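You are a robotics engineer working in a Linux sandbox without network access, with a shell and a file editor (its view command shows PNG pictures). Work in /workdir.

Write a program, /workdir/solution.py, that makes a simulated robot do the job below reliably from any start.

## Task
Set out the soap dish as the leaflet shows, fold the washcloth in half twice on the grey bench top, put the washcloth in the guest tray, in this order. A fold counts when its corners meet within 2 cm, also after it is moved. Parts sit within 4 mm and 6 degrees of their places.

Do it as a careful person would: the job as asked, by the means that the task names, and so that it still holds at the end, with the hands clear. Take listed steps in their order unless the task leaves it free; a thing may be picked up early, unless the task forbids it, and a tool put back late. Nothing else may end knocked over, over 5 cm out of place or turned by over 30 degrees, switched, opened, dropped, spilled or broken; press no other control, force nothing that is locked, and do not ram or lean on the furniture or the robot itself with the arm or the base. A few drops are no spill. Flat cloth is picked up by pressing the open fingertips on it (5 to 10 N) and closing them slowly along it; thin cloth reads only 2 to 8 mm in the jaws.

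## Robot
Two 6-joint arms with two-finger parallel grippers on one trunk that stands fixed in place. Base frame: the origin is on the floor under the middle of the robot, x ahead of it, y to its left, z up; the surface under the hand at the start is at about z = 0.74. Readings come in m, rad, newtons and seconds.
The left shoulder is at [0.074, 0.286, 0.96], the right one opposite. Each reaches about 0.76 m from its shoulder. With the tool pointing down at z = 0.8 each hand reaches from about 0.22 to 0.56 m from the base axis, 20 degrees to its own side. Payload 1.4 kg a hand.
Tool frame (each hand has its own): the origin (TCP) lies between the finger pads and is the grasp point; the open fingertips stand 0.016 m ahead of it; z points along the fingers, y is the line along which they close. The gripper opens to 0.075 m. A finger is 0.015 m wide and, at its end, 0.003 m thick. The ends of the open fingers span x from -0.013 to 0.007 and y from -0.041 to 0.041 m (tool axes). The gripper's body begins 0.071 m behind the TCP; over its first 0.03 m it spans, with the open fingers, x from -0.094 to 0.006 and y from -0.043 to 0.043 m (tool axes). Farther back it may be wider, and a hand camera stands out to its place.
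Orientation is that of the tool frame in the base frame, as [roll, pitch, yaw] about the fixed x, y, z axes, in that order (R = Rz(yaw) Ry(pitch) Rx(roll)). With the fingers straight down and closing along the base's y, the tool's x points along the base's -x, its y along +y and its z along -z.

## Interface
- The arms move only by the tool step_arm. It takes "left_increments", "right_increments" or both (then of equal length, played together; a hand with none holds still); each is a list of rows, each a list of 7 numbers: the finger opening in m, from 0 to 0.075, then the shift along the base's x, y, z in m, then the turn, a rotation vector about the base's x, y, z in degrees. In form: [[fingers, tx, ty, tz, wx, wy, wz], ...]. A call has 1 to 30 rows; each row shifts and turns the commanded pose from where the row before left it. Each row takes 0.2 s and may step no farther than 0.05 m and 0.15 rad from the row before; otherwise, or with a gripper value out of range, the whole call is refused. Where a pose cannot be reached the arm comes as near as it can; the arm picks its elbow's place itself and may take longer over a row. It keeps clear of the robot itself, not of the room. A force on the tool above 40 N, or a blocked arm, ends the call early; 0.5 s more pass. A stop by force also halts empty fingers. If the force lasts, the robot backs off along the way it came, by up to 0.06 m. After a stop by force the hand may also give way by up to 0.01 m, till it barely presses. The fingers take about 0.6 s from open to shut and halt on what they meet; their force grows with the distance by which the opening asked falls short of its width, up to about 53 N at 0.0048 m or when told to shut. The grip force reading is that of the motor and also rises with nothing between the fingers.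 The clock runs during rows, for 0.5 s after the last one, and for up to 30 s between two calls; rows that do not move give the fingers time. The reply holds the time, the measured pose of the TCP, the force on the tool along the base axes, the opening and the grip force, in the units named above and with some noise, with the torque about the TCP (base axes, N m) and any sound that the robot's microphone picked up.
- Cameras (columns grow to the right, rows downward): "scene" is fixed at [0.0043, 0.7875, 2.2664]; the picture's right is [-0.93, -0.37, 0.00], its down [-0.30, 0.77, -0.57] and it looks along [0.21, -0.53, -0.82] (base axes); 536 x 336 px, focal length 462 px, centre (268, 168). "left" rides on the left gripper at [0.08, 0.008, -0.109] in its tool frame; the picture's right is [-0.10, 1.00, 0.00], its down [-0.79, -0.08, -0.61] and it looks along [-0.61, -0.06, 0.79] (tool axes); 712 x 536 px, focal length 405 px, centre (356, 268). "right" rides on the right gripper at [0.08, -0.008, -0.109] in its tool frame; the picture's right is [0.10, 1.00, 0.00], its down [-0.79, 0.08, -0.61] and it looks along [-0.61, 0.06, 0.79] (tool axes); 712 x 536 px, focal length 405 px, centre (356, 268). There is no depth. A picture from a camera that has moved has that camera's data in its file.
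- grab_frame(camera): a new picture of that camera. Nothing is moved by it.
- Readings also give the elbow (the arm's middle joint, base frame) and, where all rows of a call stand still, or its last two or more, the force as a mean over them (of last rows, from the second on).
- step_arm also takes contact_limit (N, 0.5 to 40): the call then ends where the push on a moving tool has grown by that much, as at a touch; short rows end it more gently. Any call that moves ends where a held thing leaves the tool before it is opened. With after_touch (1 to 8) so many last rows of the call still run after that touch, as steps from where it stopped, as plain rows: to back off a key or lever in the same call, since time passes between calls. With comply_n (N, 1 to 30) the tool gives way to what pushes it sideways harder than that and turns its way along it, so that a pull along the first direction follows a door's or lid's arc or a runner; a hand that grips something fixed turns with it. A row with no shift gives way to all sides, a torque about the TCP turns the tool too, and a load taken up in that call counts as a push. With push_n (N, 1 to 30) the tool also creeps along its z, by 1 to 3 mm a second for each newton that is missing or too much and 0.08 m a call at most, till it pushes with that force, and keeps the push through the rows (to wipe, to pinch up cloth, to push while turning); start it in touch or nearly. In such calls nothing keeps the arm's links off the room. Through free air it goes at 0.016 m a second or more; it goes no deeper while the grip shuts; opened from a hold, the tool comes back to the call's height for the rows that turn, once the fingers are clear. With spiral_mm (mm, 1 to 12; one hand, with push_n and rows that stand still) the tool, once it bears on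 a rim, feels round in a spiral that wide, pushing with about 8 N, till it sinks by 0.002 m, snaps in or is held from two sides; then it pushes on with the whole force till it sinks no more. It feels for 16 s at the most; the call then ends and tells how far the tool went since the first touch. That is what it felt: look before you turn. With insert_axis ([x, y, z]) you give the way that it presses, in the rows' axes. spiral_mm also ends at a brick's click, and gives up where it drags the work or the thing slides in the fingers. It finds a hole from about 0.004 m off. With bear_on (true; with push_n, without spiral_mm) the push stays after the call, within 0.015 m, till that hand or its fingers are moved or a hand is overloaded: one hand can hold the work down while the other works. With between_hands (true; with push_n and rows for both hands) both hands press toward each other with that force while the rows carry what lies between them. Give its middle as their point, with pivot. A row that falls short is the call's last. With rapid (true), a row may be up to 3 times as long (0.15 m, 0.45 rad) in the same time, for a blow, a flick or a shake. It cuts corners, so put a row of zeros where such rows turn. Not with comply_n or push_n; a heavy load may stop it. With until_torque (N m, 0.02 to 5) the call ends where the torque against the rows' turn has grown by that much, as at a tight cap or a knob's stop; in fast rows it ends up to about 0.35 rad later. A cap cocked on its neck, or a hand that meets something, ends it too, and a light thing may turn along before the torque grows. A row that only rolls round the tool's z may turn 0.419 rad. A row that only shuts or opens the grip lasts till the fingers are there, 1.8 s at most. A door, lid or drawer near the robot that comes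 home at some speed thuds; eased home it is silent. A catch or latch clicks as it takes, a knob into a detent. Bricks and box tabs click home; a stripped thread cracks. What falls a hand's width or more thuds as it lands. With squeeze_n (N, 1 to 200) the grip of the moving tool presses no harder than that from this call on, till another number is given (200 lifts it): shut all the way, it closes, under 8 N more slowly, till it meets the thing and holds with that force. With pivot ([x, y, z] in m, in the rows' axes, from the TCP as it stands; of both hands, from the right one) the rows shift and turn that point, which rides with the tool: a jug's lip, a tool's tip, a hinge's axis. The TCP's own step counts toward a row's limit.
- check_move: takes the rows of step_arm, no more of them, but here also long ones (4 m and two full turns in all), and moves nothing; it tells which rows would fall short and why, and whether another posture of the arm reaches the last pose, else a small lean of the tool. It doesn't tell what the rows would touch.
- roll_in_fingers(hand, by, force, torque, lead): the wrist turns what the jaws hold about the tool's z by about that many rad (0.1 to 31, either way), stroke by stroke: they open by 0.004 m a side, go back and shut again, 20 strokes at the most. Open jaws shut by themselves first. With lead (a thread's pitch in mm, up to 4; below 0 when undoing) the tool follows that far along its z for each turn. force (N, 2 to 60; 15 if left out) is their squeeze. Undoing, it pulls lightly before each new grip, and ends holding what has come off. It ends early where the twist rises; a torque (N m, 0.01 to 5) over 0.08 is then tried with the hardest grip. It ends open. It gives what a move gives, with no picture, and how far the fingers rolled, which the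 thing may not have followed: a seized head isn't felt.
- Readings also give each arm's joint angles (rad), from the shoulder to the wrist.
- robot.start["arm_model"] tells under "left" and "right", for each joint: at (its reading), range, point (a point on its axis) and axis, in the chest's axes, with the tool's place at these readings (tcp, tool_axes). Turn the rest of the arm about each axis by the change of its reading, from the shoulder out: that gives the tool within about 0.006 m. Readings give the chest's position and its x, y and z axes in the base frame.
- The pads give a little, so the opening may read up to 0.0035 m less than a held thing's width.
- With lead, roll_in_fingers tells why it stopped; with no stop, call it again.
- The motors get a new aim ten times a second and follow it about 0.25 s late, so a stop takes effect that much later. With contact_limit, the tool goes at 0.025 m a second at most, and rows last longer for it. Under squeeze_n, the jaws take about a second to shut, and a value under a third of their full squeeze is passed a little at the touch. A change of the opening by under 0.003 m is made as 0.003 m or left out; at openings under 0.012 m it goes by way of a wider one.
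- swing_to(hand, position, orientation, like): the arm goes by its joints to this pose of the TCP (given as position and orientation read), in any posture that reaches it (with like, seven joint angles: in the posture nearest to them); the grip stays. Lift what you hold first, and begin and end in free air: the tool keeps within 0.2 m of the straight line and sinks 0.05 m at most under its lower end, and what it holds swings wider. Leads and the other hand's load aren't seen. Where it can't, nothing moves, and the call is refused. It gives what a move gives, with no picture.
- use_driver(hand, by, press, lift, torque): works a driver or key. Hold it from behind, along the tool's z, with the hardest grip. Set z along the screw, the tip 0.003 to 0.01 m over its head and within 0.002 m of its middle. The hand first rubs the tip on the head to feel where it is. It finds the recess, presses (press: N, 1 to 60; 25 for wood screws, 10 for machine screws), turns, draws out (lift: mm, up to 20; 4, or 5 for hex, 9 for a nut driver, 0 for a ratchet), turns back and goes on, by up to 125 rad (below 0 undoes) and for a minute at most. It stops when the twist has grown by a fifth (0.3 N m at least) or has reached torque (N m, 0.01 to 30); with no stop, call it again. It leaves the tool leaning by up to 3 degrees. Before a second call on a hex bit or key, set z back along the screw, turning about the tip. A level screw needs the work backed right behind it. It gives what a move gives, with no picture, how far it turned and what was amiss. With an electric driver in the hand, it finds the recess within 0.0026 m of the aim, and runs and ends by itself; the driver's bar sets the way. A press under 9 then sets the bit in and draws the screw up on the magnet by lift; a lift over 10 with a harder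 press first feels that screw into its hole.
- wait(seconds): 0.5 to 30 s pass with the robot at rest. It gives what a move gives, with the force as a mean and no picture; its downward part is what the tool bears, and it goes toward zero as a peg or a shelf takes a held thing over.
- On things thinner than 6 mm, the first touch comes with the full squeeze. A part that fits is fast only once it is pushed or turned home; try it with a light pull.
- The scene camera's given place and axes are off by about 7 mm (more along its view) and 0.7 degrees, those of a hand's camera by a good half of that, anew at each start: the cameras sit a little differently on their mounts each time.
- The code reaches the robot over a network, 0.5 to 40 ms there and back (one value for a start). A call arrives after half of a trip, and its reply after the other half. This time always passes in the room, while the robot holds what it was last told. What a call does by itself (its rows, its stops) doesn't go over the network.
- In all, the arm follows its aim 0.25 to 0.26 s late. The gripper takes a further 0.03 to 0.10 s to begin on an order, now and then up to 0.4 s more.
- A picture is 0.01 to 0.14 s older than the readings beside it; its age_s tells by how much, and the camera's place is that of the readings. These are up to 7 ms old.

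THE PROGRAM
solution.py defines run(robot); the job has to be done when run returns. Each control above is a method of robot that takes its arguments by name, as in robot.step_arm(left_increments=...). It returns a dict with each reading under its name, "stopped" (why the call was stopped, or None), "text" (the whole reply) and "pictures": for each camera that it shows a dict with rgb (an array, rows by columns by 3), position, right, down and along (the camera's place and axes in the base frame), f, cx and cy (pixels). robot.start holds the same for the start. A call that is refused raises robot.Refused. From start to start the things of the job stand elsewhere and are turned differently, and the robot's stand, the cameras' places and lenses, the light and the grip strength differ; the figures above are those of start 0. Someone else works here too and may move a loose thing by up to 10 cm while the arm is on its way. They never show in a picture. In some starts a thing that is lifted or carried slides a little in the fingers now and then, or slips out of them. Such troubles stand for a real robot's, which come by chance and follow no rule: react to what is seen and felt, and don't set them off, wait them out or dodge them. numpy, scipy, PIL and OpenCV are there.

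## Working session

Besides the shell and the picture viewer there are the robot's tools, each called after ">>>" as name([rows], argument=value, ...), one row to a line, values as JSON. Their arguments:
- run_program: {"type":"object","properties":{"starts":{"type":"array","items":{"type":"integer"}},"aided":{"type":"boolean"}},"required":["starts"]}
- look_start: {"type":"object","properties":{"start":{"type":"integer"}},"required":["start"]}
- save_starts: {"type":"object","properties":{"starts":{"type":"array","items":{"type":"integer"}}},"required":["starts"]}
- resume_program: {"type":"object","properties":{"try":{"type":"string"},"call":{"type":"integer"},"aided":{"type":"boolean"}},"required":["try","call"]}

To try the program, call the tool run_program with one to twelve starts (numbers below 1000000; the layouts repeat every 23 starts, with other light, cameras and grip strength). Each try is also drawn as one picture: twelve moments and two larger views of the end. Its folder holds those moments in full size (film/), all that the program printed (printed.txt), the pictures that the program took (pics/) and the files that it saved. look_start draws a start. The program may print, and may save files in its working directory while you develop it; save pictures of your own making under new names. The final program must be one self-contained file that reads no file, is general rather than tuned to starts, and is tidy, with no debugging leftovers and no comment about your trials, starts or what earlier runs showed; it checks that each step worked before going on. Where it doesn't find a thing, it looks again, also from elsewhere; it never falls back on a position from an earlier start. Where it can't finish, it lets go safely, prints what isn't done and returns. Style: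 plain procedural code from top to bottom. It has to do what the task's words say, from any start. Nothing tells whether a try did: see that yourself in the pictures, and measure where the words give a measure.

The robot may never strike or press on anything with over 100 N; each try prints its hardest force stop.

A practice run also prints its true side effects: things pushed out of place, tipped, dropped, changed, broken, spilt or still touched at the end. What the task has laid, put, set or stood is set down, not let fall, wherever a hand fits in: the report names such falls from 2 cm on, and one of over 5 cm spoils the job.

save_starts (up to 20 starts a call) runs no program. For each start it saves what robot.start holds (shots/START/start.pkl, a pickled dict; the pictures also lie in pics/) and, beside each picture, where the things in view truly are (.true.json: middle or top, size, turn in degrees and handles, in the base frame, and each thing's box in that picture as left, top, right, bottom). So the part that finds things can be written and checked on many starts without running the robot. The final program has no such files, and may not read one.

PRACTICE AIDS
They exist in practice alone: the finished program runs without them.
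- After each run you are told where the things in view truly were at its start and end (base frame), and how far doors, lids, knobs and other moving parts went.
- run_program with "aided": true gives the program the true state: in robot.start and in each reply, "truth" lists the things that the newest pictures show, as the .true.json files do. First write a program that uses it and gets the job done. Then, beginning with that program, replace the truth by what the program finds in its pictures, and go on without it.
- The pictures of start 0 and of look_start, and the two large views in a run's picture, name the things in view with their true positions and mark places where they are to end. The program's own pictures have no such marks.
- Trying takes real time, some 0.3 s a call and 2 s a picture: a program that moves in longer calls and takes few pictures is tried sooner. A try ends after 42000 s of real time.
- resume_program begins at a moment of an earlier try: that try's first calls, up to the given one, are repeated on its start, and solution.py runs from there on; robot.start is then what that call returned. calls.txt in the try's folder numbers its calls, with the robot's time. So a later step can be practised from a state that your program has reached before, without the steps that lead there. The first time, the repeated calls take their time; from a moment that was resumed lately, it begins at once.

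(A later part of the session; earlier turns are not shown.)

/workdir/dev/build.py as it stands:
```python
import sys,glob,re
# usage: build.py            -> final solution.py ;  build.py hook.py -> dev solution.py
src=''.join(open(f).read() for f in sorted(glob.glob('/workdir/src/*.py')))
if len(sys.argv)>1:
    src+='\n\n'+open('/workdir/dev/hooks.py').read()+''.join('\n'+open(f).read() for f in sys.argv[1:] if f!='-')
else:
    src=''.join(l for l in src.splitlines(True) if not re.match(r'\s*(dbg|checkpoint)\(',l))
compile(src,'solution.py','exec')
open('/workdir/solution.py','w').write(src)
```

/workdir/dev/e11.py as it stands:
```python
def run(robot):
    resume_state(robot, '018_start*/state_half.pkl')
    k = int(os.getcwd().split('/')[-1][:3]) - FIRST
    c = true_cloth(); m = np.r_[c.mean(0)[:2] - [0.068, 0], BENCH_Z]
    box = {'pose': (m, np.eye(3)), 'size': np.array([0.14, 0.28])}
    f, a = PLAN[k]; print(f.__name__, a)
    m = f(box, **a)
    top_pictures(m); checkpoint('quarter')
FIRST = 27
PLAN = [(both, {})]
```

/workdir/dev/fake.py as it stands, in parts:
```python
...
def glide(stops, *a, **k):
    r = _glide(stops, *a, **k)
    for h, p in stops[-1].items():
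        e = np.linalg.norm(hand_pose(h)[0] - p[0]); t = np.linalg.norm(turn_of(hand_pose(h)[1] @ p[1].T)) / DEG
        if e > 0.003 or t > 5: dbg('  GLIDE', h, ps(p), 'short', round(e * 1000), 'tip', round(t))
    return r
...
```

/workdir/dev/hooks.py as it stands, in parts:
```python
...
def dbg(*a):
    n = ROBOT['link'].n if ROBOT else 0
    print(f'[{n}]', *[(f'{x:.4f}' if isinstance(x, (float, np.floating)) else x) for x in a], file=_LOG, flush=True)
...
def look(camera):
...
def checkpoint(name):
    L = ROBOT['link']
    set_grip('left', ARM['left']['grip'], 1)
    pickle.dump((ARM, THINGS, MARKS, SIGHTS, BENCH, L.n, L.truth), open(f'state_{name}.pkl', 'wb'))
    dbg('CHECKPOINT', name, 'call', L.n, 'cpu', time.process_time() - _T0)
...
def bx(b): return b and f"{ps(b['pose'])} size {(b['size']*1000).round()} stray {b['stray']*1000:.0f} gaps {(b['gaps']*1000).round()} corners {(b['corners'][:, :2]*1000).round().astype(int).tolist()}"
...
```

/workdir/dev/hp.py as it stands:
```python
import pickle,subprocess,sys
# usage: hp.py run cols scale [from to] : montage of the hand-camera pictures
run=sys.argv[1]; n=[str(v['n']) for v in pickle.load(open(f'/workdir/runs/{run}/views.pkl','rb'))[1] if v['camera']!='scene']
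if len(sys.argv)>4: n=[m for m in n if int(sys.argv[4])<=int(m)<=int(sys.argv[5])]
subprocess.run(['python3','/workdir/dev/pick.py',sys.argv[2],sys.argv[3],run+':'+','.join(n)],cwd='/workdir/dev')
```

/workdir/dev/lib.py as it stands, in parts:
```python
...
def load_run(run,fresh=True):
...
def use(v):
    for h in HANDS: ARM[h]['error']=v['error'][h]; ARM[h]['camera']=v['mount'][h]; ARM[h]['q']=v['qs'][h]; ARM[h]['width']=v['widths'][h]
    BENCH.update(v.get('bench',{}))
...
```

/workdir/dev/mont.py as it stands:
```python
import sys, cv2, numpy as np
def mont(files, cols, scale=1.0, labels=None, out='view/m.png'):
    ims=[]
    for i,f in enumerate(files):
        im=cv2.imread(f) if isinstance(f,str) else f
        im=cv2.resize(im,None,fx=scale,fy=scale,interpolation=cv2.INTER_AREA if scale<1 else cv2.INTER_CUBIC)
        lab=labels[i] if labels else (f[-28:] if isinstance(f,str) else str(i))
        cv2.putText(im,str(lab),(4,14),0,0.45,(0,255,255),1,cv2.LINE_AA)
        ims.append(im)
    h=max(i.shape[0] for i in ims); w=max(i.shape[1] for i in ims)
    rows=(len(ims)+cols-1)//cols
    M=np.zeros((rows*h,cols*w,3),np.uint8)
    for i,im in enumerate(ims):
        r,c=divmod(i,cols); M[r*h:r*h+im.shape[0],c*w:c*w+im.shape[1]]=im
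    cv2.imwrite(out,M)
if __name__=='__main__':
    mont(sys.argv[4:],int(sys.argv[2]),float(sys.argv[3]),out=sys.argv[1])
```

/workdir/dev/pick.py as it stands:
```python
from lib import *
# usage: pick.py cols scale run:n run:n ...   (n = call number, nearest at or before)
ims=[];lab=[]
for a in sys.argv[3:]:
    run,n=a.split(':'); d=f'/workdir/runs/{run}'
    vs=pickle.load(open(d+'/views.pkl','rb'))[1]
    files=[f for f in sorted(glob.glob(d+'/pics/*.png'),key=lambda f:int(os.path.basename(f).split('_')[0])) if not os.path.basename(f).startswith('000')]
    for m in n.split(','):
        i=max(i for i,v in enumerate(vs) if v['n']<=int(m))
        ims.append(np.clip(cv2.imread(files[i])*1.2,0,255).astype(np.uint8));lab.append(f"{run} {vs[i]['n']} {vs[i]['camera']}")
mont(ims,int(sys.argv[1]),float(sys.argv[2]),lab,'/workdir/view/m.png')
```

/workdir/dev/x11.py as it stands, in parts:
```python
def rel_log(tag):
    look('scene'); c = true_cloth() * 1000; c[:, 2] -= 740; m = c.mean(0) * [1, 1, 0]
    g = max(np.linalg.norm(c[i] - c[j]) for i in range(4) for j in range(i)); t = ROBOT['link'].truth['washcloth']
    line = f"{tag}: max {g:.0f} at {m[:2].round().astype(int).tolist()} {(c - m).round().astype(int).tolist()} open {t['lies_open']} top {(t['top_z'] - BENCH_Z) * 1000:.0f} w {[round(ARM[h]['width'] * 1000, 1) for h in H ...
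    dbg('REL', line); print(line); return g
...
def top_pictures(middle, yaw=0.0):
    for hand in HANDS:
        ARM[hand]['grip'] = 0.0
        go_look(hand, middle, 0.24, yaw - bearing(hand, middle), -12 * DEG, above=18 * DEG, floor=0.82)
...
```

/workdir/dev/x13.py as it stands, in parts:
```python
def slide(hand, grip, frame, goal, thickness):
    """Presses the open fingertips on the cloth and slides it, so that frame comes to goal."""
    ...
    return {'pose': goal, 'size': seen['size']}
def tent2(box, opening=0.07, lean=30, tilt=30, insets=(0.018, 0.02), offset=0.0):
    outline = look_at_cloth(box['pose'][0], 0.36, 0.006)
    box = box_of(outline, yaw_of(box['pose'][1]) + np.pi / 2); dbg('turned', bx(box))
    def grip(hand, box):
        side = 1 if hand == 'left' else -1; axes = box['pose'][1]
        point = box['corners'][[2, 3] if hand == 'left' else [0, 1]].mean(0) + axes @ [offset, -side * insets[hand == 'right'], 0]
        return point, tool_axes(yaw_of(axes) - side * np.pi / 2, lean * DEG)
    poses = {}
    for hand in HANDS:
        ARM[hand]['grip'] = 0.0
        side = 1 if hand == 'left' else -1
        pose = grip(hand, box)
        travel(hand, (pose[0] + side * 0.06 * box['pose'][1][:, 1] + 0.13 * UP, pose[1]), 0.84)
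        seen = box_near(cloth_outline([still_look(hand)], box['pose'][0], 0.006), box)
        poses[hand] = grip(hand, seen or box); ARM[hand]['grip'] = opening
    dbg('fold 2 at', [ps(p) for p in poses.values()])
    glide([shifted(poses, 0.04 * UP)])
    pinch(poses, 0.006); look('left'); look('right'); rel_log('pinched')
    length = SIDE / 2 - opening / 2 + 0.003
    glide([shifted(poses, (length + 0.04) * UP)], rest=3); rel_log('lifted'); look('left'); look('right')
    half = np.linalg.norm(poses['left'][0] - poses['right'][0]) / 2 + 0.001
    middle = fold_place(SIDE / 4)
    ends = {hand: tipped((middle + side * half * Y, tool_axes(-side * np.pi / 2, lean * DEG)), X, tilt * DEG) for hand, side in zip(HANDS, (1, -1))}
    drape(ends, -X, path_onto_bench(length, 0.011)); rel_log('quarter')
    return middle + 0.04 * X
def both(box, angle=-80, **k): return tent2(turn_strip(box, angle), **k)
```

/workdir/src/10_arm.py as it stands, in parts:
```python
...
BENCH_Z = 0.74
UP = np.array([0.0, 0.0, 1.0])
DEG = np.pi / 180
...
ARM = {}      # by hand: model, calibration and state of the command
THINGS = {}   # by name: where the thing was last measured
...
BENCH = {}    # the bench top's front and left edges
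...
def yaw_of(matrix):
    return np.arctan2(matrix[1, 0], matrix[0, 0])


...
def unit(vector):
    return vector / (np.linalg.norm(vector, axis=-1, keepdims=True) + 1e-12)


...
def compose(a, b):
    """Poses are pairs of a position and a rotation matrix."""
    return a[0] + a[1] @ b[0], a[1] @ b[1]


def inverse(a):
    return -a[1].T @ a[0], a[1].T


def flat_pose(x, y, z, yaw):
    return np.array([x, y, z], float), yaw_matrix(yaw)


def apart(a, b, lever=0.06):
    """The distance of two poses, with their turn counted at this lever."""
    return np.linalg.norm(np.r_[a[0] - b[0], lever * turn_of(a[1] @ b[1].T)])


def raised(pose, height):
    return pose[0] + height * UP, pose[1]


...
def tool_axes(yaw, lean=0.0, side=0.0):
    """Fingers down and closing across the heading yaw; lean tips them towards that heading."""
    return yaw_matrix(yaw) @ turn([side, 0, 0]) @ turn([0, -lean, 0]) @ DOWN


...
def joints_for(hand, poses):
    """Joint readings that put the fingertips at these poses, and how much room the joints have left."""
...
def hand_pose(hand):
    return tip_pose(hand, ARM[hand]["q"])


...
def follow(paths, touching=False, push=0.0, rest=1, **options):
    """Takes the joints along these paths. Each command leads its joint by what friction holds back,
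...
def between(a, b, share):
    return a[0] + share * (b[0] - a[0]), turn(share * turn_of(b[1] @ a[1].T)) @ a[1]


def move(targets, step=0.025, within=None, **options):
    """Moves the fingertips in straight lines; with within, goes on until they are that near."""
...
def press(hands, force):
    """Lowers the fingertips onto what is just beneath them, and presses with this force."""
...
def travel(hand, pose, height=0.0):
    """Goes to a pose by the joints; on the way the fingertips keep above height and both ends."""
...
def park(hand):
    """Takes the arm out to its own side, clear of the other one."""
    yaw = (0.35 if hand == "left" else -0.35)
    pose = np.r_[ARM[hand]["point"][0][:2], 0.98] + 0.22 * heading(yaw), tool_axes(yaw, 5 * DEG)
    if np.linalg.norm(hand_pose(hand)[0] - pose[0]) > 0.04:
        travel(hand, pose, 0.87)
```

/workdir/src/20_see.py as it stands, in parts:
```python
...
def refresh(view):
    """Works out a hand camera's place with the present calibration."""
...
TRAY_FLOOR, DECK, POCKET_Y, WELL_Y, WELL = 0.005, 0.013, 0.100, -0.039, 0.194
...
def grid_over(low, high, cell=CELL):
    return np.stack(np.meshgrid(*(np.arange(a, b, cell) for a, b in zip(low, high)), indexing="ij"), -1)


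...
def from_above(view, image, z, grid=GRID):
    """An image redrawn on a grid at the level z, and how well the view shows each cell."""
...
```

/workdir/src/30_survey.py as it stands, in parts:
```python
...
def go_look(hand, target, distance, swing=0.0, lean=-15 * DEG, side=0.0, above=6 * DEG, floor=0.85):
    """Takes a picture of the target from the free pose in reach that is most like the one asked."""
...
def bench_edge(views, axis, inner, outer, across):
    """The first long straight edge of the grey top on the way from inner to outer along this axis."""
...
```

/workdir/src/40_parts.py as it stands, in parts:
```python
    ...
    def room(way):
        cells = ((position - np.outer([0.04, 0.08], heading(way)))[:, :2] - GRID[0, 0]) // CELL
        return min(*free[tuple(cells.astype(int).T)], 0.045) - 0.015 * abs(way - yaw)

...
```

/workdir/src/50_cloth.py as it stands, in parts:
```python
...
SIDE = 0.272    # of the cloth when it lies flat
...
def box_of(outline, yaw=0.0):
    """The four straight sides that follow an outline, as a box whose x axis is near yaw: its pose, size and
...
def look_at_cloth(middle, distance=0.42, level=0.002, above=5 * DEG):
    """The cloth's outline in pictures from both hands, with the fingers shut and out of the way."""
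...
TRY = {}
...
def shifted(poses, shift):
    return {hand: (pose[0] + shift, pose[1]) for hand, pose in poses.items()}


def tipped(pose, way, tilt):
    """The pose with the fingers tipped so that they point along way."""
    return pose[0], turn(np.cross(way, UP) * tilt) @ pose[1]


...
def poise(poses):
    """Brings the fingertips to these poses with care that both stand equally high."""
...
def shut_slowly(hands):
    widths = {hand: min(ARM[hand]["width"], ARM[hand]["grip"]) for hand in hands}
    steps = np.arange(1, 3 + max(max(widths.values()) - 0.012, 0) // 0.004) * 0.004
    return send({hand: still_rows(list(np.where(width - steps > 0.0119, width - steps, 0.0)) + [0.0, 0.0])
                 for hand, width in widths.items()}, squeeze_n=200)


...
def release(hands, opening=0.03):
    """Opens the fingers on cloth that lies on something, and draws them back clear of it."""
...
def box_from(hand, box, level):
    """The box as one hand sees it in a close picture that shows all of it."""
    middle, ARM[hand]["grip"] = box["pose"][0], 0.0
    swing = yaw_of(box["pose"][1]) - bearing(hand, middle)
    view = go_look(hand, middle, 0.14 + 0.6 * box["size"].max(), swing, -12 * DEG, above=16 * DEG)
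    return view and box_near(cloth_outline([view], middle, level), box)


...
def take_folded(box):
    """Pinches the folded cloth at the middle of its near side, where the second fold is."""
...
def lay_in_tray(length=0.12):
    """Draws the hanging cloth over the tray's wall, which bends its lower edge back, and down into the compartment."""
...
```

```bash
cd /workdir; sed -n 60,70p dev/x9.py | cut -c1-260; python3 - <<'E'
s=open('dev/x13.py').read()
s=s[s.index('def tent2'):]
head='''def slide(grips, frame, goal, thickness):
    """Presses the open fingertips on the cloth and slides it, so that frame comes to goal."""
    for hand, grip in grips.items():
        ARM[hand]['grip'] = 0.07
        travel(hand, raised(grip, 0.05), 0.84)
    poise(shifted(grips, (thickness + 0.007) * UP)); move(shifted(grips, (thickness - 0.002) * UP), 0.005, touching=True); press(grips, 3)
    paths = {}
    count = 2 + int(apart(frame, goal, 0.12) / 0.008)
    for hand, grip in grips.items():
        held = compose(inverse(frame), raised(grip, hand_pose(hand)[0][2] - BENCH_Z))
        poses = [compose(between(frame, goal, s), (held[0] * (1 + 0.04 * s * (len(grips) - 1) * Y), held[1])) for s in np.arange(1, count + 1) / count]
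        paths[hand], room = joints_for(hand, poses); dbg('slide room', hand, room.min())
    follow(paths, push=3)
    for hand in grips: look(hand)
    glide([{hand: raised(hand_pose(hand), 0.06) for hand in grips}], 0.012)
def turn_strip(box, angle=-65):
    seen = box_from('left', box, 0.006); middle, axes = seen['pose']
    grips = {hand: (middle + axes @ [0, side * 0.085, 0], axes @ tool_axes(yaw * DEG, 14 * DEG)) for hand, side, yaw in (('left', 1, 30), ('right', -1, 90))}
    goal = flat_pose(0.43, middle[1], BENCH_Z, angle * DEG)
    slide(grips, seen['pose'], goal, 0.006); rel_log('turned')
    return {'pose': goal, 'size': seen['size']}
'''
s=head+s.replace("def both(box, angle=-80","def both(box, angle=-65")
s+='''
def edge_flip(box, inset=0.035, opening=0.07, tilt=55, depth=0.018):
    hand = 'left'
    seen = box_from(hand, box, 0.006); middle, axes = seen['pose']; c = seen['corners']
    d = BENCH['left'] + 0.022 - c[[2, 3], 1].mean(); goal = flat_pose(middle[0], middle[1] + d, BENCH_Z, 0)
    slide({hand: (c[[2, 3]].mean(0) - 0.06 * axes[:, 1], tool_axes(-90 * DEG, 5 * DEG))}, seen['pose'], goal, 0.006); rel_log('dragged')
    seen = box_from(hand, {'pose': goal, 'size': box['size']}, 0.006); middle, axes = seen['pose']; c = seen['corners']
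    along = -axes[:, 1]; start = c[2] + inset * unit(c[3] - c[2]); end = c[1] + inset * unit(c[0] - c[1])
    base = tool_axes(yaw_of(axes), 10 * DEG)
    pose = tipped((start + depth * along + 0.006 * UP, base), along, tilt * DEG)
    ARM[hand]['grip'] = opening
    travel(hand, (pose[0] - 0.05 * along + 0.01 * UP, pose[1]), 0.84)
    poise({hand: pose}); look(hand)
    shut_slowly([hand]); ARM[hand]['grip'] = 0.0; look(hand); rel_log('pinched')
    s0 = depth; mid = (start + end) / 2; r = SIDE / 2 - s0
    stops = [{hand: tipped((mid + a * r * along + z * r * UP, base), -along, t * DEG)} for a, z, t in ((-0.97, 0.25, -45), (-0.5, 0.72, -15), (0, 0.85, 10), (0.5, 0.68, 30), (0.85, 0.38, 45))]
    glide(stops[:3], 0.015); look(hand); rel_log('over')
    glide(stops[3:] + [{hand: tipped((end - s0 * along + 0.018 * UP, base), -along, 45 * DEG)}], 0.012); look(hand); rel_log('down')
    release([hand], 0.016); rel_log('quarter')
    return (middle + c[[0, 1]].mean(0)) / 2
def carry(m):
    outline = look_at_cloth(m, 0.34, 0.01); box = box_of(outline); dbg('quarter box', bx(box)); park('left')
    TRY.update(take=(45, 0.016, 0.06), tilt3=30)
    if take_folded(box):
        rel_log('taken'); glide([{'right': raised(hand_pose('right'), 0.05)}], rest=3); rel_log('free'); look('right')
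        lay_in_tray(); rel_log('in tray')
        go_look('right', compose(THINGS['tray'], flat_pose(0, WELL_Y, 0, 0))[0], 0.3, 0, -12 * DEG, above=16 * DEG)
'''
open('dev/x13.py','w').write(s)
e=open('dev/e11.py').read()
e=e.replace("top_pictures(m); checkpoint('quarter')","top_pictures(m); checkpoint('quarter')\n    if rel_log('check') < 32: carry(m)")
e=e[:e.index('FIRST = ')]+"FIRST = 28\nPLAN = [(both, {}), (edge_flip, {})]\n"
open('dev/e11.py','w').write(e)
E
python3 dev/build.py dev/x11.py dev/x13.py dev/e11.py
python3 dev/fake.py 018_start3 "
F.poly=rect(np.array([0.39,0.023,0.74]),0.136,0.272); park('right'); box={'pose': (np.array([0.39,0.023,0.74]), np.eye(3)), 'size': np.array([0.14, 0.28])}
b=turn_strip(box); F.poly=rect(np.zeros(3),0.136,0.272)@b['pose'][1].T+b['pose'][0]; m=tent2(b); F.poly=rect(m,0.136,0.136); carry(m)
F.poly=rect(np.array([0.39,0.023,0.74]),0.136,0.272); park('right')
_s=slide
def slide(*a):
    _s(*a); F.poly=rect(np.array([0.39,0.186,0.74]),0.136,0.272)
m=edge_flip(box); F.poly=rect(m,0.136,0.136); carry(m)
" | tail -1; grep "GLIDE\|room" /tmp/fake_start0/dbg.txt | cut -c1-200
```

```text
    o = w and cloth_outline([w], well[0], 0.015, 0.14); dbg('BOX tray', ps(well), bx(o and box_of(o, yaw_of(well[1]))))
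    park('right'); cloth_log('tray'); print('tray', round(true_gap(ALL) * 1000))
KEYS = 'left right pre opening1 offset1 tilt1 opening2 offset2 tilt2 take take2 tilt3'.split()
TA, TB, TC, TD = (45, 0.014, 0.05), (45, 0.022, 0.05), (0, 0.012, 0.04), (28, 0.016, 0.05)
ROWS = [(45, -45, 0, 0.045, 0.001, 30, 0.07, 0.002, 30, TA, TC, 0), (90, 0, 0.045, 0.045, 0.001, 30, 0.05, 0.002, 30, TB, TA, 20),
        (45, 0, 0, 0.07, 0.001, 30, 0.07, 0.004, 0, TD, TB, 0), (45, -45, 0.07, 0.07, 0.002, 0, 0.05, 0.004, 0, TA, TD, 20),
        (90, -45, 0.03, 0.06, 0.001, 30, 0.06, 0.002, 30, TB, TC, 0), (45, 0, 0.06, 0.03, 0.002, 0, 0.04, 0.002, 30, TC, TA, 20)]
def variant(i): return dict(zip(KEYS, ROWS[i % len(ROWS)]))
time 259.4999999999998 calls 435
[287] slide room left 0.5179
[287] slide room right 1.0025
[374] slide room left 0.6604
[391]   GLIDE left (0.4214 0.0697 0.7580 | 172.9) short 0 tip 13
[395]   GLIDE left (0.4000 0.0269 0.8180 | 174.1) short 0 tip 8
[416]   GLIDE right (0.3942 0.1187 0.9112 | -90.0) short 0 tip 15
[418]   GLIDE right (0.3942 0.1187 0.9612 | -87.3) short 0 tip 5
```

>>> resume_program(try="018_start3", call=352, aided=true)

```text
start 3: the program ran to its end; ended at 697 s after 67 calls; force stops 0; side effects: none; picture: runs/028_start3/film.png
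truly, at the start (base frame, m): guest tray middle [0.457, -0.316, 0.753], turned -164.0 degrees; soap dish middle [0.338, 0.227, 0.749], turned -88.0 degrees; slatted soap rest middle [0.631, 0.085, 0.751], turned 18.0 degrees; soap bar middle [0.445, 0.214, 0.753], turned 98.0 degrees; washcloth middle [0.459, 0.01, 0.758], its own corners [[0.491, 0.012, 0.743], [0.538, -0.087, 0.743], [0.317, 0.005, 0.746], [0.462, 0.153, 0.744]], 43% lying open; grey bench top top [0.635, -0.45, 0.74], turned -90.0 degrees; guest tray top [0.446, -0.278, 0.745], turned -164.0 degrees
truly, at the end (base frame, m): guest tray middle [0.459, -0.322, 0.753], turned -163.0 degrees; soap dish middle [0.488, -0.418, 0.754], turned -163.0 degrees; slatted soap rest middle [0.487, -0.417, 0.76], turned 17.0 degrees; soap bar middle [0.488, -0.419, 0.784], turned 17.0 degrees; washcloth middle [0.372, 0.024, 0.752], its own corners [[0.445, -0.035, 0.753], [0.421, -0.045, 0.743], [0.44, -0.036, 0.743], [0.448, -0.025, 0.743]], 27% lying open; grey bench top top [0.635, -0.45, 0.74], turned -90.0 degrees; guest tray top [0.448, -0.284, 0.745], turned -163.0 degrees
both {}
turned: max 279 at [458, -28] [[119, 66, 6], [-119, -72, 9], [-119, -68, 3], [119, 74, 3]] open 0.52 top 21 w [69.9, 70.2]
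pinched: max 219 at [458, -30] [[94, 54, 7], [-92, -58, 9], [-92, -54, 3], [92, 60, 3]] open 0.4 top 37 w [8.7, 8.8]
lifted: max 39 at [450, -12] [[14, 6, 24], [-20, -14, 24], [-2, -3, 16], [8, 12, 15]] open 0.11 top 171 w [8.5, 8.8]
quarter: max 34 at [438, -35] [[6, 0, 13], [-18, -10, 3], [2, -1, 3], [10, 10, 3]] open 0.27 top 31 w [30.4, 29.6]
check: max 34 at [438, -35] [[6, 0, 13], [-18, -10, 3], [2, -1, 3], [10, 10, 3]] open 0.27 top 31 w [0.0, 0.0]
```

>>> resume_program(try="018_start3", call=352, aided=true)

```text
start 3: the program ran to its end; ended at 733 s after 90 calls; force stops 0; side effects: none; picture: runs/029_start3/film.png
truly, at the start (base frame, m): guest tray middle [0.457, -0.316, 0.753], turned -164.0 degrees; soap dish middle [0.338, 0.227, 0.749], turned -88.0 degrees; slatted soap rest middle [0.631, 0.085, 0.751], turned 18.0 degrees; soap bar middle [0.445, 0.214, 0.753], turned 98.0 degrees; washcloth middle [0.459, 0.01, 0.758], its own corners [[0.491, 0.012, 0.743], [0.538, -0.087, 0.743], [0.317, 0.005, 0.746], [0.462, 0.153, 0.744]], 43% lying open; grey bench top top [0.635, -0.45, 0.74], turned -90.0 degrees; guest tray top [0.446, -0.278, 0.745], turned -164.0 degrees
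truly, at the end (base frame, m): guest tray middle [0.459, -0.322, 0.753], turned -163.0 degrees; soap dish middle [0.488, -0.418, 0.754], turned -163.0 degrees; slatted soap rest middle [0.487, -0.417, 0.76], turned 17.0 degrees; soap bar middle [0.488, -0.419, 0.784], turned 17.0 degrees; washcloth middle [0.452, -0.285, 0.757], its own corners [[0.541, -0.326, 0.76], [0.536, -0.337, 0.753], [0.531, -0.332, 0.748], [0.527, -0.318, 0.77]], 27% lying open; grey bench top top [0.635, -0.45, 0.74], turned -90.0 degrees; guest tray top [0.448, -0.284, 0.745], turned -163.0 degrees; long peg middle [0.555, -0.517, 0.783], turned -90.0 degrees; long peg middle [0.555, -0.565, 0.783], turned -90.0 degrees; long peg middle [0.615, -0.541, 0.783], turned -90.0 degrees; long peg block middle [0.585, -0.565, 0.75], turned -90.0 degrees; long peg middle [0.555, -0.613, 0.783], turned -90.0 degrees; long peg middle [0.615, -0.589, 0.783], turned -90.0 degrees; peg deck middle [0.4, -0.645, 0.762], turned -90.0 degrees; guest tray leaflet middle [0.83, -0.183, 0.873], turned -80.0 degrees
edge_flip {}
dragged: max 280 at [450, 172] [[2, 137, 6], [3, -140, 10], [-1, -138, 4], [-5, 140, 1]] open 0.5 top 27 w [69.9, 0.0]
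pinched: max 267 at [451, 175] [[1, 133, 18], [5, -134, 10], [1, -132, 4], [-6, 133, 14]] open 0.5 top 27 w [4.4, 0.0]
over: max 166 at [452, 103] [[1, 59, 116], [4, -62, 10], [0, -60, 4], [-6, 62, 116]] open 0.32 top 118 w [4.4, 0.0]
down: max 38 at [447, 37] [[1, 5, 38], [5, -7, 10], [1, -5, 4], [-7, 7, 39]] open 0.26 top 39 w [4.4, 0.0]
quarter: max 22 at [446, 30] [[2, -4, 17], [4, -1, 9], [-2, 1, 3], [-4, 3, 25]] open 0.26 top 33 w [16.4, 0.0]
check: max 22 at [446, 30] [[2, -4, 17], [4, -1, 9], [-2, 1, 3], [-4, 3, 25]] open 0.26 top 33 w [0.0, 0.0]
taken: max 43 at [405, 54] [[10, -2, 29], [-8, -4, 26], [-17, 2, 23], [16, 2, 50]] open 0.11 top 177 w [0.0, 6.9]
free: max 42 at [404, 61] [[10, -1, 73], [-8, -3, 70], [-16, 3, 68], [16, 2, 95]] open 0.11 top 225 w [0.0, 6.9]
in tray: max 27 at [534, -328] [[7, 2, 20], [2, -9, 13], [-3, -4, 8], [-7, 10, 30]] open 0.27 top 38 w [0.0, 29.8]
```

```bash
cd /workdir/dev
grep -v REL ../runs/029_start3/dbg.txt | cut -c1-200; python3 hp.py 029_start3 4 0.55 368 500
```

```text
[352] restored (np.float64(0.0005360059427865941), '/workdir/runs/018_start3/state_half.pkl')
[356] box near (0.3925 0.0224 0.7400 | -0.1) size [139. 283.] stray 5 gaps [1. 4. 5. 2.] corners [[320, -120], [463, -118], [461, 164], [326, 164]]
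[362] slide room left 0.6581
[369] box near (0.3905 0.1710 0.7400 | -0.6) size [140. 285.] stray 5 gaps [1. 4. 4. 4.] corners [[316, 29], [460, 28], [461, 313], [325, 314]]
[395] CHECKPOINT quarter call 395 cpu 1.3018
[404] quarter box (0.3922 0.1001 0.7400 | -5.1) size [145. 139.] stray 5 gaps [2. 1. 8. 4.] corners [[313, 36], [455, 26], [473, 165], [327, 174]]
[407] box near (0.3959 0.1000 0.7400 | -5.1) size [149. 141.] stray 4 gaps [8. 0. 5. 5.] corners [[315, 35], [461, 25], [479, 166], [329, 174]]
[410] carry at (0.3376 0.1034 0.7612 | -88.0) 
[416] over r: along 0.3 across -0.1 z 9.3 tilt 0.04 yaw 0.1 w 60.5 | 
[418] pressed r: along 0.1 across 0.5 z 5.5 tilt -0.04 yaw 0.1 w 60.3 | 
[419] closed r: along -0.7 across 1.3 z -1.0 tilt -0.10 yaw -0.2 w 7.3 | 
[420] CLOTH pinched [[449, 26, 17], [450, 29, 9], [445, 31, 3], [441, 33, 26]] d03 14 d12 8 d01 9 d23 23 d02 15 d13 20 open 0.2500 top 0.0320 w [0.0, 0.0073] t 702.1000
[421] pinched  
[430] fits tray right [(0.45, 217)]
[433] CLOTH hanging [[606, -308, 3], [584, -319, 3], [573, -319, 3], [617, -297, 23]] d03 25 d12 11 d01 25 d23 53 d02 35 d13 44 open 0.1300 top 0.1370 w [0.0, 0.0068] t 717.2000
[433] hanging  ['(0.5604 -0.2573 0.8702 | -68.9)']
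[435] CLOTH draped [[541, -326, 20], [536, -337, 13], [531, -332, 8], [526, -318, 30]] d03 20 d12 9 d01 14 d23 27 d02 17 d13 27 open 0.2700 top 0.0370 w [0.0, 0.0068] t 721.2000
[435] draped r: along -3.1 across 1.2 z 5.2 tilt -0.91 yaw 0.7 w 6.8 |  
```

View /workdir/view/m.png

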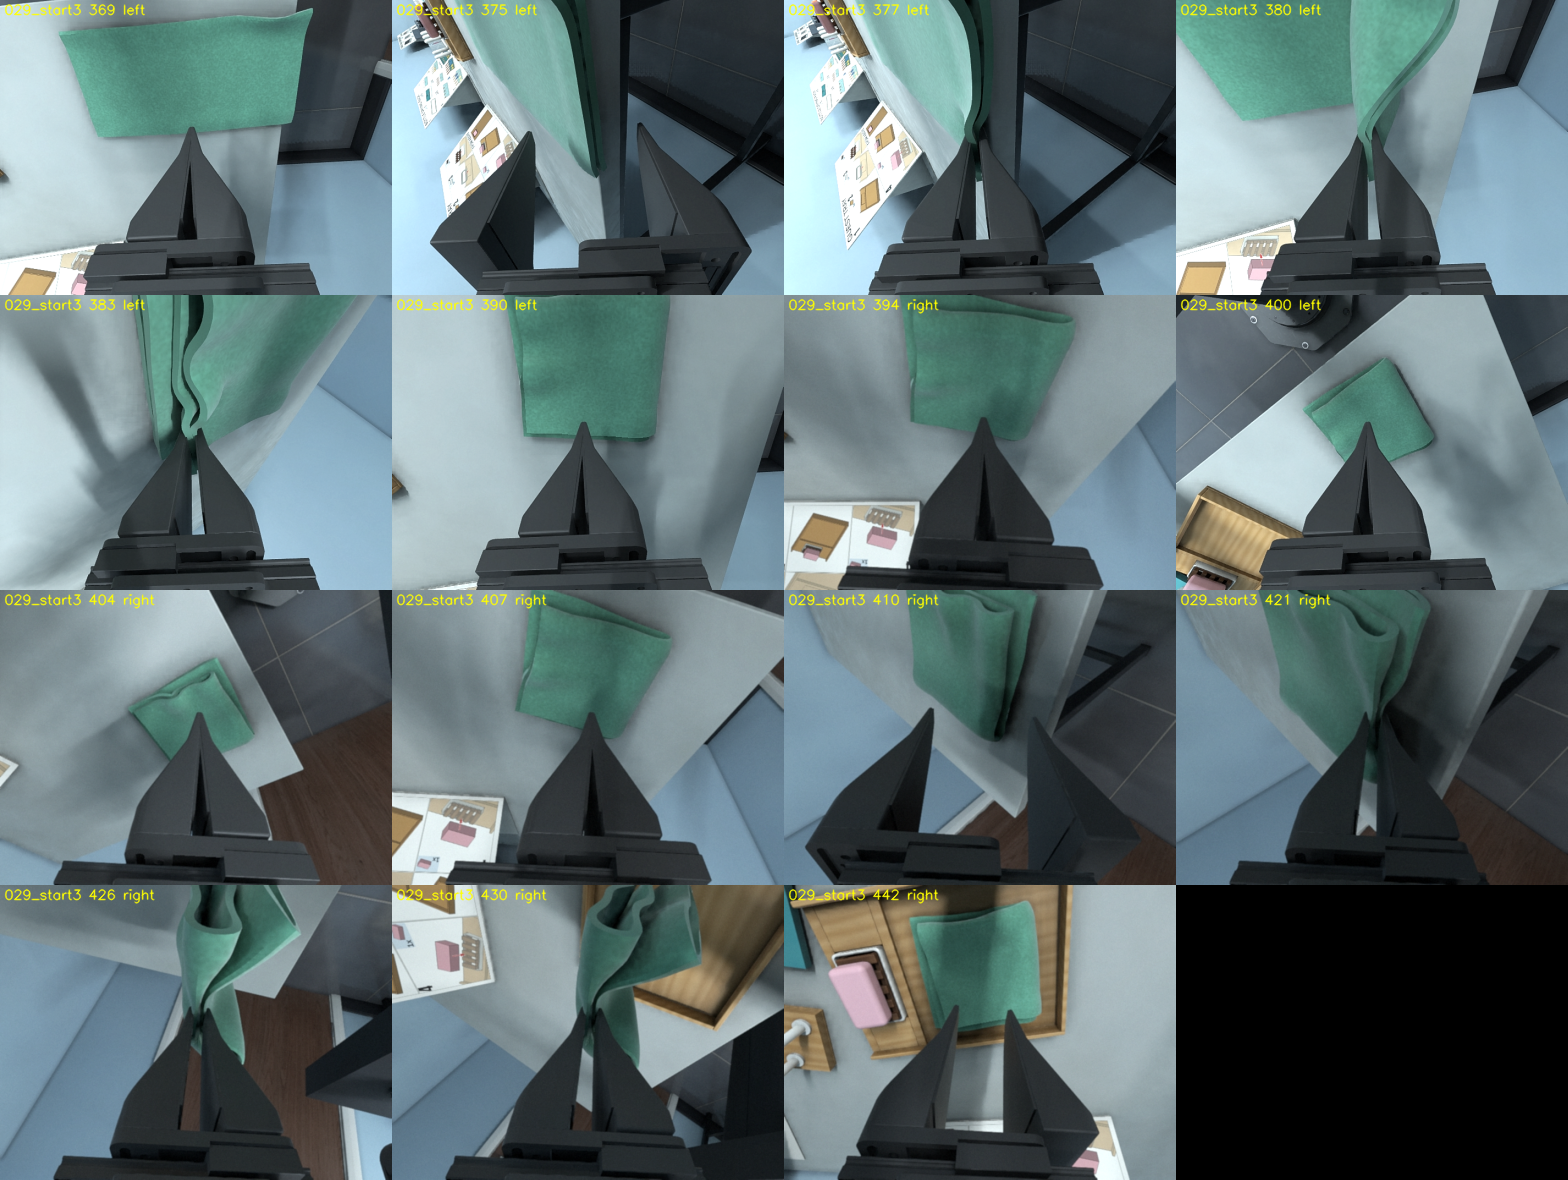

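```bash
cd /workdir; cat src/30_survey.py; sed -n '/^def go_look/,/^def [a-z_]*(/p;/^def view_pose/,/^$/p;/^def still_look/,/^$/p;/^def from_above/,/^$/p;/^def grid_over/,/^$/p' src/20_see.py
```

```text
# ------------------------------------------------------------------ looking round

def bearing(hand, point):
    away = point - ARM[hand]["point"][0]
    return np.arctan2(away[1], away[0])


def view_pose(hand, target, distance, axes, above):
    """The pose from which the camera sees the target at this angle above its axis."""
    place, camera_axes = ARM[hand]["camera"]
    return target - axes @ (distance * camera_axes @ [0, -np.sin(above), np.cos(above)] + place), axes


def go_look(hand, target, distance, swing=0.0, lean=-15 * DEG, side=0.0, above=6 * DEG, floor=0.85):
    """Takes a picture of the target from the free pose in reach that is most like the one asked."""
    park(OTHER[hand])
    costs, poses = [], []
    for farther in (0, -0.03, 0.04, 0.08, 0.13, 0.2, 0.3):
        for share in (1, 0.75, 0.5, 0.25, 0):
            for more in np.arange(-20, 56, 5) * DEG:
                axes = tool_axes(bearing(hand, target) + swing * share, lean + more, side * share)
                pose = view_pose(hand, target, distance + farther, axes, above)
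                if pose[0][2] >= floor and 0.16 < pose[0][0] < 0.57 and -27 * DEG < lean + more < 35 * DEG:
                    costs.append((farther / 0.06) ** 2 + ((1 - share) / 0.4) ** 2 + (more / (15 * DEG)) ** 2)
                    poses.append(pose)
    if not poses:
        return None
    costs = np.where(joints_for(hand, poses)[1] > 0.03, costs, np.inf)
    if np.isinf(costs.min()):
        return None
    travel(hand, poses[costs.argmin()], 0.86)
    return still_look(hand)


def still_look(hand):
    """A picture from the hand's camera once the arm has come to rest."""
    for _ in range(3):
        before = hand_pose(hand)
        set_grip(hand, ARM[hand]["grip"], 1)
        if miss(hand, before) < 0.0005:
            break
    return look(hand)


def nearest_hand(point):
    return min(HANDS, key=lambda hand: np.linalg.norm((point - ARM[hand]["point"][0])[:2]))


def turned_like(pose, model):
    """The pose or its half turn, whichever is more like the model."""
    return pose if pose[1][:, 0] @ model[1][:, 0] > 0 else compose(pose, flat_pose(0, 0, 0, np.pi))


def measure(view, name, guess, radius=0.05):
    """Measures a thing that stands upright within radius of the guess; None if it doesn't show there."""
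    if view is None:
        return None
    sure = is_calibrated(view["camera"])
    spread = np.r_[0.01, 0.01, 0.004, DEG, DEG, 5 * DEG] * (1 if sure else [2, 2, 4, 4, 4, 1])
    starts = [guess] + [turned_like(pose, guess) for pose in candidates([view], name, 2, guess[0], radius, guess[0][2])]
    if name == "tray" and name not in THINGS:
        starts += [compose(pose, flat_pose(0, 0, 0, np.pi)) for pose in starts]
    search = 0.02 if name == "tray" and not sure else 0.007
    others = {other: pose for other, pose in THINGS.items() if other not in (name, "tray")
              and np.linalg.norm(pose[0] - guess[0]) > 0.04}
    return best_fit(view, name, starts, spread, search, others, 0.42 if name == "rest" else 0.5, 150 if name == "tray" else 30)


def sight(hand, name, guess, distance, *angles, **options):
    """Goes to look at a thing on the bench, and notes it if it is there."""
    view = go_look(hand, guess[0] + 0.01 * UP, distance, *angles, **options)
    found = measure(view, name, guess, 0.07)
    if found:
        note_sight(view, name, found)
    return found and view


def overview(hand, shift=0.0):
    """Pictures of this hand's half of the work place."""
    side = 1 if hand == "left" else -1
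    views = [go_look(hand, np.array([x, side * y, BENCH_Z]), distance, swing * side + shift, lean, above=14 * DEG, floor=0.89)
             for x, y, distance, swing, lean in ((0.27, 0.15, 0.33, -0.3, -0.4), (0.50, 0.26, 0.43, 0.0, 0.0),
                                                 (0.55, 0.0, 0.45, 0.2, 0.1))]
    return [view for view in views if view]


def confirm(name, guess):
    """Whether the thing stands at the guess, in two pictures from different sides."""
    hand = "right" if name == "tray" else nearest_hand(guess[0])
    distance, floor = (0.32, 0.85) if name == "tray" else (0.23, 0.82)
    known = THINGS.pop(name, None), MARKS.pop(name, None), len(SIGHTS)
    if known[1] and apart(known[0], guess) < 0.01:
        THINGS[name], MARKS[name] = known[:2]
    if sight(hand, name, guess, distance, -20 * DEG, floor=floor):
        mark = MARKS[name]
        for swing in (40 * DEG, -55 * DEG):
            if sight(hand, name, THINGS[name], distance, swing, floor=floor) and MARKS[name] is mark:
                return True
    del SIGHTS[known[2]:]
    THINGS.pop(name, None)
    MARKS.pop(name, None)
    return False


def find(name, views=()):
    """Looks for a thing on the bench: where it was, in these views, then in new ones from elsewhere."""
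    if name in THINGS and confirm(name, levelled(THINGS[name], BENCH_Z)):
        return True
    for shift in (None, 0.0, 0.6, -0.6):
        if shift is not None:
            views = overview("left", shift) + overview("right", shift) + [look("scene")]
        for guess in candidates(views, name, 4) if views else []:
            if confirm(name, guess):
                return True
    return False


def bench_edge(views, axis, inner, outer, across):
    """The first long straight edge of the grey top on the way from inner to outer along this axis."""
    along = np.arange(inner, outer, np.sign(outer - inner) * CELL)
    grid = np.stack(np.meshgrid(along, np.arange(*across, CELL), indexing="ij"), -1)[..., ::1 - 2 * axis]
    total, weight = 0.0, 15.0
    for view in views:
        light, shown = from_above(view, view["log"], BENCH_Z, grid)
        grey = from_above(view, colourful(view), BENCH_Z, grid)[0] < 0.12
        shown = (shown[4:] > 0) & (shown[:-4] > 0) & grey[:-4]
        step = np.clip((light[4:] - light[:-4]) / 0.2, -1, 1) * shown[..., None]
        total, weight = total + abs(step.sum(1)).max(1), weight + shown.sum(1)
    score = ndimage.gaussian_filter1d(total / weight, 1.5)
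    peaks = (score == ndimage.maximum_filter1d(score, 15)) & (score > 0.65 * score.max())
    dbg("edge", axis, along[2:-2][peaks], score[peaks], score[:max(1, peaks.argmax() - 8)].max())
    return along[2 + peaks.argmax()]


def map_bench(views):
    """Notes the bench top's edges, and the cells on which something coloured lies."""
    total, weight = 0.0, 0.01
    for view in views:
        colour, shown = from_above(refresh(view), colourful(view), BENCH_Z + 0.005)
        total, weight = total + shown * (colour > 0.15), weight + shown
    BENCH["taken"] = total / weight > 0.6
    BENCH["front"] = bench_edge(views, 0, 0.38, 0.12, (-0.45, 0.2))
    BENCH["left"] = bench_edge(views, 1, 0.15, 0.55, (BENCH["front"] + 0.02, 0.75))


def survey():
    """Calibrates the cameras and arms on the tray and the parts, and finds the bench top's edges."""
    views = {hand: overview(hand) for hand in HANDS}
    park("right")
    scene = look("scene")
    for hand in HANDS:
        calibrate_camera(hand, views[hand])
    if not find("tray", [refresh(view) for view in views["left"] + views["right"]] + [scene]):
        return False
    for hand, stands in (("right", ((0.30, 45, 10, 12), (0.26, 0, 10, -15), (0.28, -50, 0, 0), (0.33, -40, -25, 12))),
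                         ("left", ((0.42, 0, -20, 0), (0.36, 25, -10, 12), (0.34, -35, -10, -12), (0.28, -10, 0, 0)))):
        for distance, *angles in stands:
            view = sight(hand, "tray", THINGS["tray"], distance, *np.array(angles) * DEG, floor=0.88 if hand == "left" else 0.85)
            views[hand] += [view] if view else []
    for hand in HANDS:
        calibrate_camera(hand, views[hand])
    calibrate()
    views = views["left"] + views["right"]
    map_bench(views)
    for name in PARTS:
        if not find(name, [refresh(view) for view in views] + [scene]):
            return False
    for hand in HANDS:
        for name in PARTS:
            if hand != nearest_hand(THINGS[name][0]):
                sight(hand, name, THINGS[name], 0.25, floor=0.85)
    map_bench(views)
    return True
def grid_over(low, high, cell=CELL):
    return np.stack(np.meshgrid(*(np.arange(a, b, cell) for a, b in zip(low, high)), indexing="ij"), -1)

def from_above(view, image, z, grid=GRID):
    """An image redrawn on a grid at the level z, and how well the view shows each cell."""
    points = np.dstack([grid, np.full(grid.shape[:2], z)])
    pixels = project(view, points)
    clear = np.pad(~view["blind"][2:-2, 2:-2], 2).astype(np.float32)
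    rays = points - view["pose"][0]
    steep = -rays[..., 2] / np.linalg.norm(rays, axis=2)
    shown = (sample(clear, pixels) > 0.99) & (rays @ view["pose"][1][:, 2] > 0.03) & (steep > 0.3)
    return sample(image, pixels), (shown * steep ** 2).astype(np.float32)
```

```bash
cd /workdir; cat dev/lib.py dev/ed.py; for s in 3 9 10 11 18; do grep -h "CLOTH half\|CLOTH flat\|fold 1 at" runs/018_start$s/dbg.txt | tail -3| cut -c1-140; head -1 runs/018_start$s/printed.txt | cut -c1-200; done
```

```text
import glob,pickle,sys,json,os
for _f in sorted(glob.glob('/workdir/src/*.py')): exec(compile(open(_f).read(),_f,'exec'))
np.set_printoptions(precision=4,suppress=True,linewidth=200)
from mont import mont
class Fake:
    def __init__(s,st): s.start=st
def shot(s): return pickle.load(open(f'/workdir/shots/{s}/start.pkl','rb'))
NAMES={'tray':'guest tray','dish':'soap dish','rest':'slatted soap rest','soap':'soap bar'}
def truth_poses(things):
    o={}
    for n,m in NAMES.items():
        for t in things:
            if t['name']==m and 'centre' in t: o[n]=flat_pose(*t['centre'][:2],t['foot_top_z'][0],t['yaw']*DEG)
    return o
def layout(s):
    T=json.load(open(f'/workdir/shots/{s%23}/pics/000_scene.true.json'))['things'];return truth_poses(T),T
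def overlay(view,items,im=None,zoom=1):
    im=cv2.resize(view['rgb'][...,::-1],None,fx=zoom,fy=zoom,interpolation=cv2.INTER_CUBIC) if im is None else im
    for name,pose,col in items:
        P,_,_=visible_edges(view,name,pose,{})
        for u in (project(view,P)+0.5)*zoom-0.5: cv2.circle(im,(int(round(u[0])),int(round(u[1]))),0 if zoom<2 else 1,col,-1)
    return im
def dbg(*a): print(*[(f'{x:.4f}' if isinstance(x,(float,np.floating)) else x) for x in a])
def checkpoint(n): pass
def ps(p): return f'({p[0][0]:.4f} {p[0][1]:.4f} {p[0][2]:.4f} | {yaw_of(p[1])/DEG:.1f})'
def load_run(run,fresh=True):
    d=f'/workdir/runs/{run}'
    arm,vs=pickle.load(open(d+'/views.pkl','rb'))
    ARM.clear();ARM.update(arm);THINGS.clear();MARKS.clear();SIGHTS.clear()
    files=[f for f in sorted(glob.glob(d+'/pics/*.png'),key=lambda f:int(os.path.basename(f).split('_')[0])) if not os.path.basename(f).startswith('000')]
    out=[]
    for v,f in zip(vs,files):
        assert f.endswith(v['camera']+'.png'),(f,v['camera'])
        rgb=cv2.imread(f)[...,::-1].copy()
        w=dict(v,rgb=rgb,file=f,log=np.log(cv2.GaussianBlur(rgb.astype(np.float32),(0,0),0.8)+6))
        w['true']=truth_poses(list(v['truth'].values()))
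        if v['camera'] in HANDS:
            h=v['camera']; ARM[h]['error']=v['error'][h]; ARM[h]['camera']=v['mount'][h]; refresh(w)
        else: w['blind']=np.zeros(rgb.shape[:2],bool)
        out.append(w)
    return out
def use(v):
    for h in HANDS: ARM[h]['error']=v['error'][h]; ARM[h]['camera']=v['mount'][h]; ARM[h]['q']=v['qs'][h]; ARM[h]['width']=v['widths'][h]
    BENCH.update(v.get('bench',{}))
def true_lie(n): return ''
def sub(path, old, new):
    path = '/workdir/' + path; s = open(path).read(); assert s.count(old) == 1, (path, old[:60], s.count(old)); open(path, 'w').write(s.replace(old, new))
def cut(path, start, end, new):
    path = '/workdir/' + path; s = open(path).read(); i = s.index(start); j = s.index(end, i) if end else len(s); open(path, 'w').write(s[:i] + new + s[j:])
A, S, V, P, C = 'src/10_arm.py', 'src/20_see.py', 'src/30_survey.py', 'src/40_parts.py', 'src/50_cloth.py'
[320] CLOTH flat [[593, 152, 3], [586, -124, 4], [315, -109, 4], [315, 154, 4]] d03 278 d12 271 d01 276 d23 263 d02 381 d13 388 open 0.9800 
[327] fold 1 at ['(0.4572 0.1309 0.7400 | 89.5)', '(0.4578 -0.1032 0.7400 | -91.7)']
[351] CLOTH half [[453, 162, 6], [457, -114, 10], [453, -112, 4], [446, 165, 3]] d03 8 d12 7 d01 276 d23 277 d02 274 d13 279 open 0.5200 top
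dish True 143 rest True 213 soap True 275 dish [0. 0. 0.] 0 0; rest [ 1. -1.  0.] 0 0; soap [1. 1. 0.] 0 0; 
[470] fold 1 at ['(0.4454 0.2751 0.7400 | 90.8)', '(0.4485 0.0393 0.7400 | -91.0)']
[490] fold 1 at ['(0.4607 0.2774 0.7400 | 89.6)', '(0.4637 0.0473 0.7400 | -89.2)']
[516] CLOTH half [[439, 303, 3], [451, 27, 8], [440, 29, 4], [424, 305, 3]] d03 15 d12 12 d01 276 d23 276 d02 274 d13 279 open 0.5100 top 0.
dish True 149 rest True 234 soap True 415 dish [ 0. -1.  0.] 0 0; rest [ 0. -1.  0.] -1 0; soap [-2. -1.  0.] 0 0; 
[320] fold 1 at ['(0.4560 0.1243 0.7400 | 87.4)', '(0.4508 -0.1099 0.7400 | -92.4)']
[341] fold 1 at ['(0.4653 0.1231 0.7400 | 86.1)', '(0.4525 -0.1107 0.7400 | -92.1)']
[369] CLOTH half [[449, 157, 7], [439, -120, 10], [438, -119, 4], [441, 157, 3]] d03 9 d12 6 d01 277 d23 276 d02 276 d13 277 open 0.5100 top
dish True 132 rest True 194 soap True 266 dish [-1.  0.  0.] 0 0; rest [-1.  2.  0.] 0 0; soap [-2.  2.  0.] 1 0; 
[394] fold 1 at ['(0.4443 0.1393 0.7400 | 92.1)', '(0.4464 -0.0914 0.7400 | -90.6)']
[417] fold 1 at ['(0.4463 0.1402 0.7400 | 87.5)', '(0.4559 -0.0892 0.7400 | -88.4)']
[444] CLOTH half [[459, 153, 7], [442, -121, 8], [452, -115, 3], [449, 160, 3]] d03 13 d12 13 d01 275 d23 275 d02 268 d13 281 open 0.5200 to
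dish True 142 rest True 197 soap True 265 dish [1. 1. 0.] -1 0; rest [-0.  1.  0.] -1 0; soap [-0.  1.  0.] -1 0; 
[828] fold 1 at ['(0.4471 0.1719 0.7400 | 90.9)', '(0.4457 -0.0651 0.7400 | -92.1)']
[848] fold 1 at ['(0.4432 0.1698 0.7400 | 90.5)', '(0.4411 -0.0673 0.7400 | -84.0)']
[874] CLOTH half [[454, 194, 5], [464, -80, 10], [463, -76, 3], [440, 198, 3]] d03 15 d12 8 d01 274 d23 275 d02 270 d13 279 open 0.5100 top 
dish True 234 rest True 384 soap True 773 dish [1. 1. 0.] 0 0; rest [1. 2. 0.] -1 0; soap [2. 1. 0.] -1 0; 
```

```bash
cd /workdir/dev; cat > t24.py <<'E'
from lib import *
dbg=lambda *a:None
import lib; lib.dbg=dbg
for run in sys.argv[1:]:
    vs=load_run(run); b=vs[-1]['bench']; t=vs[-1]['truth']['grey bench top top']; p=t.get('top') or t.get('top_centre'); true=p[1]+0.74
    out=[]
    for v in vs:
        if v['camera']!='left' or not v['bench']: continue
        use(v); refresh(v)
        g=grid_over((0.33,true-0.03),(0.5,true+0.03)); sh=from_above(v,v['log'],BENCH_Z,g)[1]
        if (sh>0.5).mean()>0.7: out.append(round((lib.bench_edge([v],1,b['left']-0.05,b['left']+0.05,(0.33,0.5))-true)*1000))
    print(run,'survey',round((b['left']-true)*1000),out)
E
python3 t24.py 029_start3 018_start{3,5,7,9,10,11,2,4,13,15,16,18} 2>&1 | cut -c1-200
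```

```text
029_start3 survey 10 [18, 10, 10]
018_start3 survey 10 [8, 10, 12]
018_start5 survey 10 [-24, 8, -36, -32, -36, -36]
018_start7 survey 6 [4, 6, 2, 10]
018_start9 survey 10 [-22, 8, 8, 8, 10, 10]
018_start10 survey 10 [12, 12]
018_start11 survey 10 [12, 8, 6]
018_start2 survey 10 [10, 8, 10, 6, 12, 14]
018_start4 survey 18 []
018_start13 survey 18 [14, 12, 14, 16, 14]
018_start15 survey 16 [18, 16, 16, 16, 16]
018_start16 survey 6 [8, -14, 10, 6, 6, 4, 4]
018_start18 survey 16 [14, 16, 18, 16, 14, 14, 16, 18, 12, 14, 10]
```

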